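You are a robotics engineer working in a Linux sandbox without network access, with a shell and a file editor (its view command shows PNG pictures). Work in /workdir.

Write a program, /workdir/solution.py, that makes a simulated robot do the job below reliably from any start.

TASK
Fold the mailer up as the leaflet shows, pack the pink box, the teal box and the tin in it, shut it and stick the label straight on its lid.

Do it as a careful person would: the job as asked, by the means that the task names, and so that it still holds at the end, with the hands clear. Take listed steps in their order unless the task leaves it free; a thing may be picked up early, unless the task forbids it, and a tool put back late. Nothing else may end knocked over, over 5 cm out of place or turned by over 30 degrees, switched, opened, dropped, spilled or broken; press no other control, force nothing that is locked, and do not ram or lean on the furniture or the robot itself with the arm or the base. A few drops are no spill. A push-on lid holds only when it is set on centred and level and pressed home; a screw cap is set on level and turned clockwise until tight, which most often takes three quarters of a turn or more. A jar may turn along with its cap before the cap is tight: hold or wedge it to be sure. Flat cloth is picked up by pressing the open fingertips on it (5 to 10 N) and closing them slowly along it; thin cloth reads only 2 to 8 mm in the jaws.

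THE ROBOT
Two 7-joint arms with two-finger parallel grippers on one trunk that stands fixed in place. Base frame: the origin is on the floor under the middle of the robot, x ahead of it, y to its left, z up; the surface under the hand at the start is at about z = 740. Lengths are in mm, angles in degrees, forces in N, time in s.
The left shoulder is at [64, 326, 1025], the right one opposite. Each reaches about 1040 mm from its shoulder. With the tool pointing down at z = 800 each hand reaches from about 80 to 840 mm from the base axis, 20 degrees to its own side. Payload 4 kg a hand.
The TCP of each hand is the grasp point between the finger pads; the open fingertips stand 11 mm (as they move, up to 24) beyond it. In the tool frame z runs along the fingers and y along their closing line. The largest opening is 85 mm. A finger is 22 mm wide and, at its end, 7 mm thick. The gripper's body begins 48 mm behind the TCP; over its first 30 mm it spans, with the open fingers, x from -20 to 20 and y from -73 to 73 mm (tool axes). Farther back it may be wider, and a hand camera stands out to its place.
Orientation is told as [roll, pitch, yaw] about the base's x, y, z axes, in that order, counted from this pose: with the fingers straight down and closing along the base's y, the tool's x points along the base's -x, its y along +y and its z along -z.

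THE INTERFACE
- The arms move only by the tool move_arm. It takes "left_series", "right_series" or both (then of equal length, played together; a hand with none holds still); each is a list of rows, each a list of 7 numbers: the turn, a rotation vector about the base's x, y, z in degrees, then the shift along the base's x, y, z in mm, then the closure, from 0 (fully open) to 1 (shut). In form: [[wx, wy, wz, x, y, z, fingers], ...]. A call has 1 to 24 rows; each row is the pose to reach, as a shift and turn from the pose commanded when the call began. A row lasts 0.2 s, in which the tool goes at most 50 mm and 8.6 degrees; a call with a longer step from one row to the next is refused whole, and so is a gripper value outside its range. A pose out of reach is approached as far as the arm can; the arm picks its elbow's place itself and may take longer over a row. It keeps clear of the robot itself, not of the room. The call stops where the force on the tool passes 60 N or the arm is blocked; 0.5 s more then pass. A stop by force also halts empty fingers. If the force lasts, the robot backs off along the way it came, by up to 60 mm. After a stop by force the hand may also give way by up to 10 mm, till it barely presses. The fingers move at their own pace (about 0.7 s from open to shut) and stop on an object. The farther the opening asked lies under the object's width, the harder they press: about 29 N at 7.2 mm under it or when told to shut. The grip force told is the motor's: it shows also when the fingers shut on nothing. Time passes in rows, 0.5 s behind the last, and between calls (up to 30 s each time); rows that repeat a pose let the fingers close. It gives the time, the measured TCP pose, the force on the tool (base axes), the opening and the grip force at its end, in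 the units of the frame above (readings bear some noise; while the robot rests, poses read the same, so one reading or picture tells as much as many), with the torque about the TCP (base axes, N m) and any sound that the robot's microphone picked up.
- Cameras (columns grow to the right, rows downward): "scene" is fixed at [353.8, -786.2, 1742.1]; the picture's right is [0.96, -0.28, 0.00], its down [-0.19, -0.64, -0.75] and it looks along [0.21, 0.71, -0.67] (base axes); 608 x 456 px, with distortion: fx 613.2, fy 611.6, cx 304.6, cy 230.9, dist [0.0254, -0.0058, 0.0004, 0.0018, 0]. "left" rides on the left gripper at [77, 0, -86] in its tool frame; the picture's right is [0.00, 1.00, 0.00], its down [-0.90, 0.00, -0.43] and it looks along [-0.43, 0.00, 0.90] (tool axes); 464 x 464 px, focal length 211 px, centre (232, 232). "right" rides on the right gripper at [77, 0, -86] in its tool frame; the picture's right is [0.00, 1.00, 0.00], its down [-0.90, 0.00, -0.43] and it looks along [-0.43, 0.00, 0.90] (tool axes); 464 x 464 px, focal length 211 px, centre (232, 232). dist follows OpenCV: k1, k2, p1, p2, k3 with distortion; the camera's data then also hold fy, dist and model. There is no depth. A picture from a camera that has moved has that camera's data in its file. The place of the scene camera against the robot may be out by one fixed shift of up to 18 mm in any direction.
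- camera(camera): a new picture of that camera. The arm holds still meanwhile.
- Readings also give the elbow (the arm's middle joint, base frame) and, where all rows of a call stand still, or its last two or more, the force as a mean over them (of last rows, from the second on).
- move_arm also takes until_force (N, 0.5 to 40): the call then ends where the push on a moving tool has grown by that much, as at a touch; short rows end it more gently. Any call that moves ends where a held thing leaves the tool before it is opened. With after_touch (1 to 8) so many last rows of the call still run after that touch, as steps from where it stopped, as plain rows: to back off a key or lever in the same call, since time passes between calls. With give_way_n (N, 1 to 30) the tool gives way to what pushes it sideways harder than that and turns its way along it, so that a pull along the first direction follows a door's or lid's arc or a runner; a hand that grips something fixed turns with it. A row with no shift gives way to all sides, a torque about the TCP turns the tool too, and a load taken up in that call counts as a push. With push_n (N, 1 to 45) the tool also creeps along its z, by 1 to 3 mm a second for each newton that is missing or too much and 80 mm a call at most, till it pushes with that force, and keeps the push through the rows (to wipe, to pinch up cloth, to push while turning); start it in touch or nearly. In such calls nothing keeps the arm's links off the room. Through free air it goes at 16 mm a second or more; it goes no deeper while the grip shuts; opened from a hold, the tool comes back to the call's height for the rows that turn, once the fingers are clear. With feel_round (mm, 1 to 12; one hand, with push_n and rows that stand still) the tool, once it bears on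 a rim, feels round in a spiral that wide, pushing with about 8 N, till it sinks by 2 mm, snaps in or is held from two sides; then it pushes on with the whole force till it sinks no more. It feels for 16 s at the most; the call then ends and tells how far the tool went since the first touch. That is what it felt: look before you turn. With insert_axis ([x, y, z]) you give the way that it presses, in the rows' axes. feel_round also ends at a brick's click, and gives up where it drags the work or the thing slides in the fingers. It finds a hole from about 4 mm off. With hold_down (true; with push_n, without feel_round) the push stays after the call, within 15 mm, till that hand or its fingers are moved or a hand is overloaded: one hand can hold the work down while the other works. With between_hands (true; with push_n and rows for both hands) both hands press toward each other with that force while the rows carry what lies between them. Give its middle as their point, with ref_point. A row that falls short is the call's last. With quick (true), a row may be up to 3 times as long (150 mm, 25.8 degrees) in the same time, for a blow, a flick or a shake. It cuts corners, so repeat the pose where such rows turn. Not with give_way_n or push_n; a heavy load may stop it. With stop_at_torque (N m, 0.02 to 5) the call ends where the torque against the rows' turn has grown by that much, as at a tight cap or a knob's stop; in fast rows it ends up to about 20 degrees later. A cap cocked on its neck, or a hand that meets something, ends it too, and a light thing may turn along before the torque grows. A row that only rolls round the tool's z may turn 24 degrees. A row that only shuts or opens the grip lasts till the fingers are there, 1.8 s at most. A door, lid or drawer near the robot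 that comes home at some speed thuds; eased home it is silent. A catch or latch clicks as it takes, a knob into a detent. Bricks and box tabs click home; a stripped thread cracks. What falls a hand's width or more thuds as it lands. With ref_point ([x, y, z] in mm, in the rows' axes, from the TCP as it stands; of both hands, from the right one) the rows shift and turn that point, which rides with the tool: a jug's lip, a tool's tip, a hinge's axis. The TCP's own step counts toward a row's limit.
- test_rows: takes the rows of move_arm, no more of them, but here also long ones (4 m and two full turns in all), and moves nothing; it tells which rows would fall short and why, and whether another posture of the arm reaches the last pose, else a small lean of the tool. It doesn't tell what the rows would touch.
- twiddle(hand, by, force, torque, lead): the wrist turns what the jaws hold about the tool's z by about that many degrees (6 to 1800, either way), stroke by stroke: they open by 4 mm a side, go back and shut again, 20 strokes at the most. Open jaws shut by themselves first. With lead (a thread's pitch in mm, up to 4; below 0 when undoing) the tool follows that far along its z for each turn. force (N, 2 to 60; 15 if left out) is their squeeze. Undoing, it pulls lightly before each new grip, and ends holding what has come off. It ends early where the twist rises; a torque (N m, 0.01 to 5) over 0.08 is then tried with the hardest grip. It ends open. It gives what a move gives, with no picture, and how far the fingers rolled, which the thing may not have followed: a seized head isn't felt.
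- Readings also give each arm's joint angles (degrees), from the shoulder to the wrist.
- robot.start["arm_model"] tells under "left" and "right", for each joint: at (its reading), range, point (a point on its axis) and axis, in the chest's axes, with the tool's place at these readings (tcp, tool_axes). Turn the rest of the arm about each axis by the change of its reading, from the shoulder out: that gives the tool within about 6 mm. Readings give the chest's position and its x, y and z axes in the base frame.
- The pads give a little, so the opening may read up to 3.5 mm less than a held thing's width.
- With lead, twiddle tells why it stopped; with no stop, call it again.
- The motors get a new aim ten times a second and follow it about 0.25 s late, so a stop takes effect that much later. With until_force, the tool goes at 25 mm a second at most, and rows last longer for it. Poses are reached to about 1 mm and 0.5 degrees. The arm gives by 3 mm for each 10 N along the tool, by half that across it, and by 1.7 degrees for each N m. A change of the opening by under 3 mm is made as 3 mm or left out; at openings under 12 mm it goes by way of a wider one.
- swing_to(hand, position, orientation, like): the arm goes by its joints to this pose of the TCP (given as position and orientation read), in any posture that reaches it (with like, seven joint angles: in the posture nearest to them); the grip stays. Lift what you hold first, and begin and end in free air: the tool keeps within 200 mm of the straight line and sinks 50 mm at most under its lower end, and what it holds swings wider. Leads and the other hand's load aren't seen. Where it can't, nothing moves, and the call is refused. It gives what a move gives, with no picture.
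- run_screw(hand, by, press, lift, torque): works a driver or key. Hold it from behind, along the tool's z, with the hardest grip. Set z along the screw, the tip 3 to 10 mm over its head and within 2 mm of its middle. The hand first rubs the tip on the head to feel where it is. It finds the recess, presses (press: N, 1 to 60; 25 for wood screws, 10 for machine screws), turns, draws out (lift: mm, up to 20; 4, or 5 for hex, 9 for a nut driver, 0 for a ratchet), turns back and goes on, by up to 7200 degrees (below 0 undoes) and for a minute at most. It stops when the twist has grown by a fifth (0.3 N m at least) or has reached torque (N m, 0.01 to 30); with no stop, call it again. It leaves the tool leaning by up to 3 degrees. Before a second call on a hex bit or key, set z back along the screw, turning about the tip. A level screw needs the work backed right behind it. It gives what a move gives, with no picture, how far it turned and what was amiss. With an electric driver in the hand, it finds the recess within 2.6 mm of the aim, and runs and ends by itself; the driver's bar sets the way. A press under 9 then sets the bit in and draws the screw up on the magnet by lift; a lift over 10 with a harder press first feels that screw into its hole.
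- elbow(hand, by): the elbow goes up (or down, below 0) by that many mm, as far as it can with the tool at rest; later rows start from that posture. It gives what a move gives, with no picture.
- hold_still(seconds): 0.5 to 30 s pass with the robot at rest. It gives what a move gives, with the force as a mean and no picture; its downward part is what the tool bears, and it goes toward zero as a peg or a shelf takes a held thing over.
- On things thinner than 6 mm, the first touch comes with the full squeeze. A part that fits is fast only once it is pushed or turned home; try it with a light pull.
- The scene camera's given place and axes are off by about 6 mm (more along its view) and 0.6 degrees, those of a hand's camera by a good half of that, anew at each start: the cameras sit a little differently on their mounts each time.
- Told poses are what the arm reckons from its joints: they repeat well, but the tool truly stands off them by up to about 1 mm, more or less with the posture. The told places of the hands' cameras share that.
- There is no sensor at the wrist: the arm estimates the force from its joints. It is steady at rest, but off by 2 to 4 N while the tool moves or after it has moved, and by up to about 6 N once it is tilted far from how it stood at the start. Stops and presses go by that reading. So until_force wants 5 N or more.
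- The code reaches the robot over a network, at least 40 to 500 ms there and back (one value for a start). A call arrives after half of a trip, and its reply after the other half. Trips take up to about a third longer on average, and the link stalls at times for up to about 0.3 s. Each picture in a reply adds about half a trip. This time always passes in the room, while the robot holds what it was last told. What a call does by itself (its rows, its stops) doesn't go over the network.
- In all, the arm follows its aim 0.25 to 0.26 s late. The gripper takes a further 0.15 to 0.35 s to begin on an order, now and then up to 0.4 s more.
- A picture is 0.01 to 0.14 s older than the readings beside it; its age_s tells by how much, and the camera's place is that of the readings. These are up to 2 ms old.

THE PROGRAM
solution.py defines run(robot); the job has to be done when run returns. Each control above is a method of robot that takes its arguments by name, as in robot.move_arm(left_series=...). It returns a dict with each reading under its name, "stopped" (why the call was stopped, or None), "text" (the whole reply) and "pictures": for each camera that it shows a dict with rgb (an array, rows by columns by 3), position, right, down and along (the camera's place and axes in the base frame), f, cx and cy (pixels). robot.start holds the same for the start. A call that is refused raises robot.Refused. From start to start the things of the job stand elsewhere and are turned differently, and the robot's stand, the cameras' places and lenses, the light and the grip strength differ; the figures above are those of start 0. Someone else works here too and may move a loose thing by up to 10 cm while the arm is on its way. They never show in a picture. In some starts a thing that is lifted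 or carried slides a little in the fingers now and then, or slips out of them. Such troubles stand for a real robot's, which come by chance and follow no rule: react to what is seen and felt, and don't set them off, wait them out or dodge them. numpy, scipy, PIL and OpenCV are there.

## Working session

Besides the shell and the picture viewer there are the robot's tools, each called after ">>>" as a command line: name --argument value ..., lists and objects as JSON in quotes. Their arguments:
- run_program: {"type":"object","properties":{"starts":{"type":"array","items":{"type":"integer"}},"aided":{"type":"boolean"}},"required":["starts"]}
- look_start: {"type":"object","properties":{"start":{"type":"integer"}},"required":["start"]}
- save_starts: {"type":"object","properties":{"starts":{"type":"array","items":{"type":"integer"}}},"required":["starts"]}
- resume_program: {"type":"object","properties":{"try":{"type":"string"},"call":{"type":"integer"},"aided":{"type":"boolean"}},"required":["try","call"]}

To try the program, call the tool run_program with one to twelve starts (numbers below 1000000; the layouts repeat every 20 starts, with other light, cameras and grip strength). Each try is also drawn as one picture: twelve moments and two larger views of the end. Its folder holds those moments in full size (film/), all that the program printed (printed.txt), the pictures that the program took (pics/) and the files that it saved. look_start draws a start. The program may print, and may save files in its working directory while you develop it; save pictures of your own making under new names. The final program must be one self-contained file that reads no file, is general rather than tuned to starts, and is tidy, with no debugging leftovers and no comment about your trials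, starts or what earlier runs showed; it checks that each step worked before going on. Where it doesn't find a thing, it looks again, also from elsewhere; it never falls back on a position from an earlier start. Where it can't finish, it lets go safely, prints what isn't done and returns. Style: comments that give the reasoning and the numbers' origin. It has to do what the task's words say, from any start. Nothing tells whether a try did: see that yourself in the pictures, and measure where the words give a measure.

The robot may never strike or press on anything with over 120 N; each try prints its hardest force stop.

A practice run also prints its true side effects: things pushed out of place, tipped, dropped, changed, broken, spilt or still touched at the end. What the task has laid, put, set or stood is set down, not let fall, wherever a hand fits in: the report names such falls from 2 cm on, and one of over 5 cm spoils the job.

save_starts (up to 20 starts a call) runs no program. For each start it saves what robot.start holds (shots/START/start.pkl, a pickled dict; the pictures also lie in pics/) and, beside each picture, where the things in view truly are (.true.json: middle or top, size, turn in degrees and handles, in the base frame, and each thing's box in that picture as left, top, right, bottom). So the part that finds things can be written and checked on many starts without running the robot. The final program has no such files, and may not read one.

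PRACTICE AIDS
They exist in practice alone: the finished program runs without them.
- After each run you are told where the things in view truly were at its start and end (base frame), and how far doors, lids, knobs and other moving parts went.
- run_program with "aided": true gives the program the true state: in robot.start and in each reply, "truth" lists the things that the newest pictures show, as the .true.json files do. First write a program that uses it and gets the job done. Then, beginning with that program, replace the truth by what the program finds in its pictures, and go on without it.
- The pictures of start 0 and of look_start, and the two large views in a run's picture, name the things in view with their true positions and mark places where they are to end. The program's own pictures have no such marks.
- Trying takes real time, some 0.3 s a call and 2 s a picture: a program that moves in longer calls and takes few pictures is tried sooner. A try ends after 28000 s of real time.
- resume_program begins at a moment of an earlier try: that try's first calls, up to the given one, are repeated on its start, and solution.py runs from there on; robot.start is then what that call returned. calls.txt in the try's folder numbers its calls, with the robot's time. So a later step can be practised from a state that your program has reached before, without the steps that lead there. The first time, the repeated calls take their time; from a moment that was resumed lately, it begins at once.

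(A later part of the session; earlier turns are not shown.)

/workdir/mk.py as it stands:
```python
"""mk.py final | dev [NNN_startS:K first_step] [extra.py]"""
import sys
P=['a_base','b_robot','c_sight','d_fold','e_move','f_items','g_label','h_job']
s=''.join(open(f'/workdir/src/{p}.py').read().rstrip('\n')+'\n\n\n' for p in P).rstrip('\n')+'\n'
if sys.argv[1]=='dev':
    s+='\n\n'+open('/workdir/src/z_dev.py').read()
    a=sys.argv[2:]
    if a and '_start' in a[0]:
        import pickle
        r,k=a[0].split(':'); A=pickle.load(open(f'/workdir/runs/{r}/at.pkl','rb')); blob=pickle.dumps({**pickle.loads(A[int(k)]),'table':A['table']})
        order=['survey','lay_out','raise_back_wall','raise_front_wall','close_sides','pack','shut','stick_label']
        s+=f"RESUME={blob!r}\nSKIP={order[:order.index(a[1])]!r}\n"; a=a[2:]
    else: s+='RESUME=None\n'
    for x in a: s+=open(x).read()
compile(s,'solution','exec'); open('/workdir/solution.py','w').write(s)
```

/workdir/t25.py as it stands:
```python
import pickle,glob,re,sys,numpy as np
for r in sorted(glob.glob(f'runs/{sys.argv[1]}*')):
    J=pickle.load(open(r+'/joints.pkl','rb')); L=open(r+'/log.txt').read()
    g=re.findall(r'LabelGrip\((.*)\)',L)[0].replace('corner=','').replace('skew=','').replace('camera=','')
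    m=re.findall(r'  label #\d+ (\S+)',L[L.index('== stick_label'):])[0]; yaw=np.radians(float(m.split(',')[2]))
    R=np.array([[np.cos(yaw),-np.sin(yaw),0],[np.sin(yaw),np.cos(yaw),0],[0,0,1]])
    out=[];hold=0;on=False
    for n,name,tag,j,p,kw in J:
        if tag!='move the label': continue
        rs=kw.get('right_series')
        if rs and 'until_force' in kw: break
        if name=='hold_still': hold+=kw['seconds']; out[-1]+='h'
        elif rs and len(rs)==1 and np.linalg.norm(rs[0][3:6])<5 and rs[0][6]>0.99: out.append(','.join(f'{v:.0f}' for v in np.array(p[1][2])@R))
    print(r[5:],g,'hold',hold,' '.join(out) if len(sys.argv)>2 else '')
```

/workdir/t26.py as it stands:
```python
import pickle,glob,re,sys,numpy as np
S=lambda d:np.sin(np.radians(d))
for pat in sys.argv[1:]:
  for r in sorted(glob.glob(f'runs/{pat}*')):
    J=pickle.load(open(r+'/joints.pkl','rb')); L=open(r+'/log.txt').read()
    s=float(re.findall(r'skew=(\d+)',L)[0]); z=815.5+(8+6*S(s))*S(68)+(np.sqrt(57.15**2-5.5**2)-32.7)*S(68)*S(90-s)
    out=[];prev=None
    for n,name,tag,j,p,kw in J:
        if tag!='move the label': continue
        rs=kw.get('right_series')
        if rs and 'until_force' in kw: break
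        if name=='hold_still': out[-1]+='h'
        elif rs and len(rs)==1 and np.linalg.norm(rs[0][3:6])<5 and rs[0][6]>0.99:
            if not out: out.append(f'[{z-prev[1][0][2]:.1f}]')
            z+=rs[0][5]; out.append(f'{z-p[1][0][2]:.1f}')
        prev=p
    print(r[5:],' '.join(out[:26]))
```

>>> run_program --starts '[214,217,115,200]'

```text
start 214: the program ran to its end; ended at 894 s after 328 calls; force stops 0; side effects: none; picture: runs/090_start214/film.png
truly, at the start (base frame, mm): mailer middle [584.0, -49.0, 741.0], turned -100.0 degrees; pink box middle [716.0, 134.0, 752.0], turned -50.0 degrees; mailer inside top [588.0, -50.0, 743.0], turned -100.0 degrees; teal box middle [654.0, 346.0, 752.0], turned 8.0 degrees; tin middle [869.0, 175.0, 750.0], turned 27.0 degrees; label middle [603.0, -409.0, 816.0], turned -75.0 degrees; mailer right inner wall middle [553.0, -219.0, 741.0], turned to 0.0 degrees (shut 90.0, open 0.0); mailer right wall top middle [558.0, -193.0, 741.0], turned to 0.0 degrees (shut 90.0, open 0.0); mailer right front ear middle [492.0, -146.0, 741.0], turned to -0.0 degrees (shut 90.0, open 0.0); mailer right outer wall middle [563.0, -165.0, 741.0], turned to -0.0 degrees (shut 90.0, open 0.0); mailer left front ear middle [532.0, 73.0, 741.0], turned to -0.0 degrees (shut 90.0, open 0.0); mailer left inner wall middle [614.0, 121.0, 741.0], turned to 0.0 degrees (shut 90.0, open 0.0); mailer left wall top middle [610.0, 94.0, 741.0], turned to 0.0 degrees (shut 90.0, open 0.0); mailer right back ear middle [635.0, -172.0, 741.0], turned to 0.0 degrees (shut 90.0, open 0.0); mailer left outer wall middle [605.0, 67.0, 741.0], turned to -0.0 degrees (shut 90.0, open 0.0); label feeder middle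 [654.0, -395.0, 777.0], turned -75.0 degrees
truly, at the end (base frame, mm): mailer middle [580.0, 23.0, 741.0], turned -86.0 degrees; mailer inside top [584.0, 23.0, 743.0], turned -86.0 degrees; label middle [582.0, 3.0, 790.0], turned -86.0 degrees; label feeder middle [654.0, -395.0, 777.0], turned -75.0 degrees; clear hood middle [633.0, 535.0, 768.0], turned -90.0 degrees; mailer left wall top middle [575.0, 113.0, 790.0], turned to 92.5 degrees (shut 90.0, open 0.0); mailer left outer wall middle [574.0, 116.0, 766.0], turned to 89.4 degrees (shut 90.0, open 0.0); mailer left inner wall middle [575.0, 109.0, 766.0], turned to 86.7 degrees (shut 90.0, open 0.0); mailer right wall top middle [586.0, -67.0, 790.0], turned to 93.5 degrees (shut 90.0, open 0.0); mailer right outer wall middle [586.0, -70.0, 766.0], turned to 89.4 degrees (shut 90.0, open 0.0); mailer right inner wall middle [586.0, -63.0, 766.0], turned to 85.6 degrees (shut 90.0, open 0.0); mailer right lid wing middle [586.0, -56.0, 771.0], turned to 97.2 degrees (shut 90.0, open 0.0); rose gold name plate middle [783.0, 462.0, 760.0], turned -90.0 degrees; mailer lid middle [581.0, 23.0, 788.0], turned to 91.5 degrees (shut 90.0, open 0.0); mailer front wall middle [530.0, 20.0, 766.0], turned to 89.2 degrees (shut 90.0, open 0.0); mailer tuck flap middle [533.0, 20.0, 765.0], turned to 88.0 degrees (shut 90.0, open 0.0)
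truly, parts that move: mailer right inner wall turns from 90 (shut) to 0 (open) degrees: 0 at the start, 0 to 109 on the way, 85.6 at the end; mailer right wall top turns from 90 (shut) to 0 (open) degrees: 0 at the start, 0 to 98.5 on the way, 93.5 at the end; mailer right front ear turns from 90 (shut) to 0 (open) degrees: -0 at the start, -77.6 to 147.1 on the way, 89.4 at the end; mailer right outer wall turns from 90 (shut) to 0 (open) degrees: -0 at the start, -0 to 90.5 on the way, 89.4 at the end; mailer left front ear turns from 90 (shut) to 0 (open) degrees: -0 at the start, -77.7 to 149.7 on the way, 89.4 at the end; mailer left inner wall turns from 90 (shut) to 0 (open) degrees: 0 at the start, 0 to 109.5 on the way, 86.7 at the end; mailer left wall top turns from 90 (shut) to 0 (open) degrees: 0 at the start, -0.7 to 97.7 on the way, 92.5 at the end; mailer right back ear turns from 90 (shut) to 0 (open) degrees: 0 at the start, -76.7 to 145.7 on the way, 89.4 at the end
The mailer is folded, packed, shut and labelled.

start 217: the program ran to its end; ended at 967 s after 345 calls; force stops 0; side effects: none; picture: runs/090_start217/film.png
truly, at the start (base frame, mm): mailer middle [581.0, -15.0, 741.0], turned -123.0 degrees; pink box middle [765.0, 115.0, 752.0], turned -80.0 degrees; mailer inside top [585.0, -17.0, 743.0], turned -123.0 degrees; teal box middle [520.0, 228.0, 752.0], turned -139.0 degrees; tin middle [724.0, 270.0, 750.0], turned 19.0 degrees; label middle [580.0, -416.0, 816.0], turned -95.0 degrees; mailer left front ear middle [580.0, 118.0, 741.0], turned to -0.0 degrees (shut 90.0, open 0.0); mailer front wall middle [519.0, 25.0, 741.0], turned to 0.0 degrees (shut 90.0, open 0.0); mailer left wall top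 middle [660.0, 108.0, 741.0], turned to 0.0 degrees (shut 90.0, open 0.0); mailer right inner wall middle [488.0, -160.0, 741.0], turned to 0.0 degrees (shut 90.0, open 0.0); mailer left inner wall middle [674.0, 131.0, 741.0], turned to 0.0 degrees (shut 90.0, open 0.0); mailer left outer wall middle [645.0, 85.0, 741.0], turned to -0.0 degrees (shut 90.0, open 0.0); mailer right wall top middle [503.0, -137.0, 741.0], turned to 0.0 degrees (shut 90.0, open 0.0); mailer right front ear middle [460.0, -69.0, 741.0], turned to -0.0 degrees (shut 90.0, open 0.0); mailer right outer wall middle [518.0, -114.0, 741.0], turned to -0.0 degrees (shut 90.0, open 0.0); mailer right back ear middle [582.0, -147.0, 741.0], turned to 0.0 degrees (shut 90.0, open 0.0)
truly, at the end (base frame, mm): mailer middle [580.0, 30.0, 741.0], turned -88.0 degrees; mailer inside top [584.0, 30.0, 743.0], turned -88.0 degrees; label middle [584.0, 12.0, 790.0], turned -87.0 degrees; label feeder middle [632.0, -420.0, 777.0], turned -95.0 degrees; clear hood middle [583.0, 535.0, 768.0], turned -90.0 degrees; mailer left wall top middle [576.0, 120.0, 790.0], turned to 93.5 degrees (shut 90.0, open 0.0); mailer left outer wall middle [576.0, 123.0, 766.0], turned to 89.4 degrees (shut 90.0, open 0.0); mailer left inner wall middle [576.0, 116.0, 766.0], turned to 85.7 degrees (shut 90.0, open 0.0); mailer right wall top middle [584.0, -60.0, 790.0], turned to 91.1 degrees (shut 90.0, open 0.0); mailer right outer wall middle [584.0, -64.0, 766.0], turned to 89.4 degrees (shut 90.0, open 0.0); mailer right inner wall middle [584.0, -56.0, 767.0], turned to 88.1 degrees (shut 90.0, open 0.0); mailer lid middle [581.0, 30.0, 788.0], turned to 91.5 degrees (shut 90.0, open 0.0); mailer front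 wall middle [530.0, 28.0, 766.0], turned to 89.2 degrees (shut 90.0, open 0.0); mailer tuck flap middle [533.0, 28.0, 765.0], turned to 87.9 degrees (shut 90.0, open 0.0)
truly, parts that move: mailer left front ear turns from 90 (shut) to 0 (open) degrees: -0 at the start, -78 to 149.7 on the way, 89.4 at the end; mailer front wall turns from 90 (shut) to 0 (open) degrees: 0 at the start, -0.1 to 160.5 on the way, 89.2 at the end; mailer left wall top turns from 90 (shut) to 0 (open) degrees: 0 at the start, -0.7 to 98.1 on the way, 93.5 at the end; mailer right inner wall turns from 90 (shut) to 0 (open) degrees: 0 at the start, 0 to 109.7 on the way, 88.1 at the end; mailer left inner wall turns from 90 (shut) to 0 (open) degrees: 0 at the start, 0 to 109.5 on the way, 85.7 at the end; mailer left outer wall turns from 90 (shut) to 0 (open) degrees: -0 at the start, -0 to 90.5 on the way, 89.4 at the end; mailer right wall top turns from 90 (shut) to 0 (open) degrees: 0 at the start, 0 to 98.4 on the way, 91.1 at the end; mailer right front ear turns from 90 (shut) to 0 (open) degrees: -0 at the start, -77.9 to 149.5 on the way, 89.4 at the end
The mailer is folded, packed, shut and labelled.

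start 115: the program ran to its end; ended at 954 s after 371 calls; force stops 0; side effects: none; picture: runs/090_start115/film.png
truly, at the start (base frame, mm): mailer middle [579.0, -150.0, 741.0], turned -108.0 degrees; pink box middle [760.0, 70.0, 752.0], turned -58.0 degrees; mailer inside top [583.0, -152.0, 743.0], turned -108.0 degrees; teal box middle [834.0, 167.0, 752.0], turned 173.0 degrees; tin middle [669.0, 129.0, 750.0], turned 115.0 degrees; label middle [773.0, -397.0, 816.0], turned -120.0 degrees; mailer right front ear middle [475.0, -233.0, 741.0], turned to -0.0 degrees (shut 90.0, open 0.0); mailer right inner wall middle [525.0, -315.0, 741.0], turned to 0.0 degrees (shut 90.0, open 0.0); mailer right wall top middle [533.0, -289.0, 741.0], turned to 0.0 degrees (shut 90.0, open 0.0); mailer right outer wall middle [542.0, -262.0, 741.0], turned to -0.0 degrees (shut 90.0, open 0.0); mailer left front ear middle [545.0, -22.0, 741.0], turned to -0.0 degrees (shut 90.0, open 0.0); mailer left inner wall middle [633.0, 14.0, 741.0], turned to 0.0 degrees (shut 90.0, open 0.0); mailer left wall top middle [625.0, -12.0, 741.0], turned to 0.0 degrees (shut 90.0, open 0.0); mailer right back ear middle [613.0, -279.0, 741.0], turned to 0.0 degrees (shut 90.0, open 0.0); mailer left outer wall middle [616.0, -38.0, 741.0], turned to -0.0 degrees (shut 90.0, open 0.0); mailer front wall middle [509.0, -127.0, 741.0], turned to 0.0 degrees (shut 90.0, open 0.0)
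truly, at the end (base frame, mm): mailer middle [574.0, -21.0, 741.0], turned -87.0 degrees; mailer inside top [578.0, -21.0, 743.0], turned -87.0 degrees; label middle [577.0, -40.0, 790.0], turned -87.0 degrees; clear hood middle [583.0, 485.0, 768.0], turned -90.0 degrees; mailer right wall top middle [578.0, -111.0, 790.0], turned to 92.5 degrees (shut 90.0, open 0.0); mailer right outer wall middle [578.0, -115.0, 766.0], turned to 89.4 degrees (shut 90.0, open 0.0); mailer right inner wall middle [578.0, -108.0, 766.0], turned to 86.6 degrees (shut 90.0, open 0.0); mailer right lid wing middle [578.0, -101.0, 771.0], turned to 96.6 degrees (shut 90.0, open 0.0); mailer left wall top middle [570.0, 69.0, 790.0], turned to 93.7 degrees (shut 90.0, open 0.0); mailer left outer wall middle [570.0, 72.0, 766.0], turned to 89.4 degrees (shut 90.0, open 0.0); mailer left inner wall middle [570.0, 65.0, 766.0], turned to 85.5 degrees (shut 90.0, open 0.0); mailer lid middle [574.0, -21.0, 788.0], turned to 91.5 degrees (shut 90.0, open 0.0); mailer front wall middle [524.0, -23.0, 766.0], turned to 89.2 degrees (shut 90.0, open 0.0); mailer tuck flap middle [527.0, -24.0, 765.0], turned to 88.0 degrees (shut 90.0, open 0.0); label feeder middle [819.0, -424.0, 777.0], turned -121.0 degrees
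truly, parts that move: mailer right front ear turns from 90 (shut) to 0 (open) degrees: -0 at the start, -78.1 to 150.6 on the way, 89.4 at the end; mailer right inner wall turns from 90 (shut) to 0 (open) degrees: 0 at the start, 0 to 109.5 on the way, 86.6 at the end; mailer right wall top turns from 90 (shut) to 0 (open) degrees: 0 at the start, 0 to 98.4 on the way, 92.5 at the end; mailer right outer wall turns from 90 (shut) to 0 (open) degrees: -0 at the start, -0 to 90.5 on the way, 89.4 at the end; mailer left front ear turns from 90 (shut) to 0 (open) degrees: -0 at the start, -78.2 to 147.2 on the way, 89.4 at the end; mailer left inner wall turns from 90 (shut) to 0 (open) degrees: 0 at the start, 0 to 109.4 on the way, 85.5 at the end; mailer left wall top turns from 90 (shut) to 0 (open) degrees: 0 at the start, -0.6 to 98.1 on the way, 93.7 at the end; mailer right back ear turns from 90 (shut) to 0 (open) degrees: 0 at the start, -77 to 146.5 on the way, 89.4 at the end
While trying to move the teal box aside: the left hand missed the teal box (its jaws read 0.0 mm)
The mailer is folded, packed, shut and labelled.

start 200: the program ran to its end; ended at 906 s after 345 calls; force stops 0; side effects: none; picture: runs/090_start200/film.png
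truly, at the start (base frame, mm): mailer middle [606.0, 66.0, 741.0], turned -116.0 degrees; pink box middle [514.0, 333.0, 752.0], turned 168.0 degrees; mailer inside top [609.0, 65.0, 743.0], turned -116.0 degrees; teal box middle [752.0, 320.0, 752.0], turned -117.0 degrees; tin middle [744.0, 431.0, 750.0], turned 116.0 degrees; label middle [670.0, -181.0, 816.0], turned -114.0 degrees; mailer right front ear middle [492.0, -2.0, 741.0], turned to -0.0 degrees (shut 90.0, open 0.0); mailer right inner wall middle [530.0, -89.0, 741.0], turned to 0.0 degrees (shut 90.0, open 0.0); mailer right wall top middle [542.0, -65.0, 741.0], turned to 0.0 degrees (shut 90.0, open 0.0); clear hood middle [583.0, 635.0, 768.0], turned -90.0 degrees; mailer right outer wall middle [554.0, -40.0, 741.0], turned to -0.0 degrees (shut 90.0, open 0.0); mailer left front ear middle [589.0, 198.0, 741.0], turned to -0.0 degrees (shut 90.0, open 0.0); mailer front wall middle [539.0, 98.0, 741.0], turned to 0.0 degrees (shut 90.0, open 0.0); mailer left inner wall middle [681.0, 222.0, 741.0], turned to 0.0 degrees (shut 90.0, open 0.0); mailer left wall top middle [669.0, 198.0, 741.0], turned to 0.0 degrees (shut 90.0, open 0.0); mailer right back ear middle [623.0, -65.0, 741.0], turned to 0.0 degrees (shut 90.0, open 0.0)
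truly, at the end (base frame, mm): mailer middle [553.0, 101.0, 741.0], turned -92.0 degrees; mailer inside top [557.0, 101.0, 743.0], turned -92.0 degrees; label middle [556.0, 83.0, 790.0], turned -93.0 degrees; mailer left wall top middle [557.0, 192.0, 790.0], turned to 91.3 degrees (shut 90.0, open 0.0); mailer left outer wall middle [557.0, 195.0, 766.0], turned to 89.4 degrees (shut 90.0, open 0.0); mailer left inner wall middle [556.0, 188.0, 767.0], turned to 87.8 degrees (shut 90.0, open 0.0); mailer lid middle [554.0, 101.0, 788.0], turned to 91.5 degrees (shut 90.0, open 0.0); mailer front wall middle [504.0, 103.0, 766.0], turned to 89.3 degrees (shut 90.0, open 0.0); mailer tuck flap middle [507.0, 103.0, 765.0], turned to 88.0 degrees (shut 90.0, open 0.0); label feeder middle [719.0, -203.0, 777.0], turned -114.0 degrees; mailer back wall middle [602.0, 100.0, 766.0], turned to 91.3 degrees (shut 90.0, open 0.0); mailer right wall top middle [550.0, 11.0, 790.0], turned to 93.8 degrees (shut 90.0, open 0.0); mailer right lid wing middle [551.0, 21.0, 771.0], turned to 96.4 degrees (shut 90.0, open 0.0); mailer right inner wall middle [550.0, 15.0, 766.0], turned to 85.3 degrees (shut 90.0, open 0.0)
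truly, parts that move: mailer right front ear turns from 90 (shut) to 0 (open) degrees: -0 at the start, -77.3 to 150.4 on the way, 89.4 at the end; mailer right inner wall turns from 90 (shut) to 0 (open) degrees: 0 at the start, 0 to 109 on the way, 85.3 at the end; mailer right wall top turns from 90 (shut) to 0 (open) degrees: 0 at the start, 0 to 98.4 on the way, 93.8 at the end; mailer right outer wall turns from 90 (shut) to 0 (open) degrees: -0 at the start, -0 to 90.5 on the way, 89.4 at the end; mailer left front ear turns from 90 (shut) to 0 (open) degrees: -0 at the start, -77.4 to 143.2 on the way, 89.4 at the end; mailer front wall turns from 90 (shut) to 0 (open) degrees: 0 at the start, 0 to 160.4 on the way, 89.3 at the end; mailer left inner wall turns from 90 (shut) to 0 (open) degrees: 0 at the start, 0 to 109.2 on the way, 87.8 at the end; mailer left wall top turns from 90 (shut) to 0 (open) degrees: 0 at the start, -0.7 to 97.6 on the way, 91.3 at the end
While trying to pack the teal box: the left hand missed the teal box (its jaws read 0.0 mm)
The mailer is folded, packed, shut and labelled.
```

```bash
cd /workdir; python3 sm.py 090 | sed -e 's/stop #[0-9]* stopped in row . (left hand): the held thing left the tool; the commanded pose is now the measured one \[\]/slid/g'; python3 t25.py 090; python3 t26.py 090; grep -h -A4 "^bend the .* wall up" runs/090*/log.txt | grep look | cut -c1-100
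```

```text
[090_start115] DONE ['end 371 954.4'] minq=0.72 maxerr=0 sw=13 clicks=2 [' on lid 576,-39,-87 ( ([19.4, 1.5, 0. ]),  (0.6))']
    !! While trying to move the teal box aside: the left hand missed the teal box (its jaws read 0.0 mm) | AGAIN move the teal box aside #50 | ear left (-1,-1,1) 10/10 | ear left (-1,-1,1) 3/3 | slid | slid | label grip right (corner=-1, 15, 1) | in hand [-0.9 -2.3  0. ] 0.6 0.88 None
[090_start200] DONE ['end 345 906.1'] minq=0.67 maxerr=0 sw=16 clicks=2 [' on lid 554,86,-94 ( ([17.2, 0.7, 0. ]),  (-1.6))']
    ear left (-1,1,1) 6/6 | ear left (-1,-1,1) 2/2 | !! While trying to pack the teal box: the left hand missed the teal box (its jaws read 0.0 mm) | AGAIN pack the teal box #221 | slid | slid | label grip right (corner=1, 15, 1) | in hand [-2.1 -2.5  0. ] 0.2 0.84 None
[090_start214] DONE ['end 328 894.2'] minq=0.63 maxerr=0 sw=14 clicks=2 [' on lid 581,3,-86 ( ([18.5, 0.7, 0. ]),  (0.1))']
    ear left (-1,1,1) 5/5 | ear left (-1,-1,1) 2/2 | slid | slid | label grip right (corner=1, 0, 1) | in hand [ 0.4 -3.1  0. ] 2.2 0.86 None
[090_start217] DONE ['end 345 967.3'] minq=0.74 maxerr=0 sw=16 clicks=2 [' on lid 584,13,-87 ( ([18.8, 1.6, 0. ]),  (0.4))']
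    ear left (-1,1,1) 7/7 | ear left (-1,-1,1) 4/4 | slid | slid | label grip right (corner=-1, 30, -1) | in hand [-1.4 -0.   0. ] 0.4 0.88 None
090_start115 -1, 15, 1 hold 48 
090_start200 1, 15, 1 hold 8 
090_start214 1, 0, 1 hold 4 
090_start217 -1, 30, -1 hold 4 
090_start115 [-2.8] -1.4 0.0 1.3h 1.5h 1.4h 1.5h 1.6h 3.0h 2.9h 2.9h 3.1h 3.2h 4.5h 1.0h 0.3 -0.6 -1.3 -0.4 -0.2
090_start200 [-1.2] 0.2 1.5h 1.2h -0.6 -0.2 -0.3 0.0 -0.8 -0.6 0.1 -0.6
090_start214 [-3.2] -1.7 -0.4 1.0h -1.9 -1.2 -0.9 -0.7 -1.8 -1.5 -1.1
090_start217 [-0.9] 0.3 1.7h -0.5 -0.5 -0.4 -1.0 -0.5 -1.2 -0.7 -0.3
  look #96 t=228 q=0.91 521,-18,-87  bw=60 lbe=-5
  look #136 t=346 q=0.88 568,-18,-89  fw=65 lfe=-0
  look #147 t=376 q=0.87 570,-17,-89  fw=104 lfe=-46 rfe=-47
  look #70 t=188 q=0.81 519,102,-88  bw=60 lbe=-0
  look #82 t=226 q=0.73 519,102,-88  bw=96 lbe=-40 rbe=-40
  look #113 t=314 q=0.92 548,101,-90  fw=64 lfe=-2
  look #124 t=345 q=0.84 548,102,-90  fw=97 lfe=-43 rfe=-43
  look #70 t=197 q=0.82 540,22,-89  bw=61 lbe=-4
  look #82 t=235 q=0.63 541,21,-89  bw=98 lbe=-37 rbe=-41
  look #115 t=341 q=0.84 571,20,-88  fw=66 lfe=-3
  look #85 t=227 q=0.81 518,30,-90  bw=60 lbe=-2
  look #97 t=267 q=0.81 519,29,-90  bw=95 lbe=-37 rbe=-1
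  look #130 t=376 q=0.89 568,29,-88  fw=66 lfe=-1
```

```bash
cd /workdir; python3 t25.py 090_start115 v; grep -B4 -A3 "missed" runs/090_start115/log.txt runs/090_start200/log.txt -h | cut -c1-110
```

```text
090_start115 -1, 15, 1 hold 48 -0,-2,2 1,-4,2 1,-5,1h -2,-3,-1h -4,-2,-1h -0,-3,-1h 1,-3,-0h -0,-3,-2h -3,-2,-3h -4,-2,-3h -1,-3,-3h 1,-4,-2h -1,-3,-6h -1,-0,0h -1,1,1 -1,0,-0 -2,-0,-0 -2,0,-0 -1,0,-0
  tin #39 666,316,-160
move the teal box aside #40
  teal box #42 835,167,-97
   grip the teal box 0.0
!! While trying to move the teal box aside: the left hand missed the teal box (its jaws read 0.0 mm)
  teal box #49 744,135,-97
move the teal box aside #50
  teal box #52 743,135,-98
--
  look #209 t=590 q=0.81 548,100,-90 
pack the teal box #210
  teal box #212 771,346,-118
   grip the teal box 0.0
!! While trying to pack the teal box: the left hand missed the teal box (its jaws read 0.0 mm)
  look #220 t=609 q=0.83 549,100,-90 
  teal box #220 723,355,-118
pack the teal box #221
```

```bash
cd /workdir; python3 mk.py final; cp solution.py final_091.py; md5sum solution.py; awk 'length>110' solution.py | wc -l
```

```text
79b4387cd966c806dbd19e9b583fe2c9  solution.py
0
```

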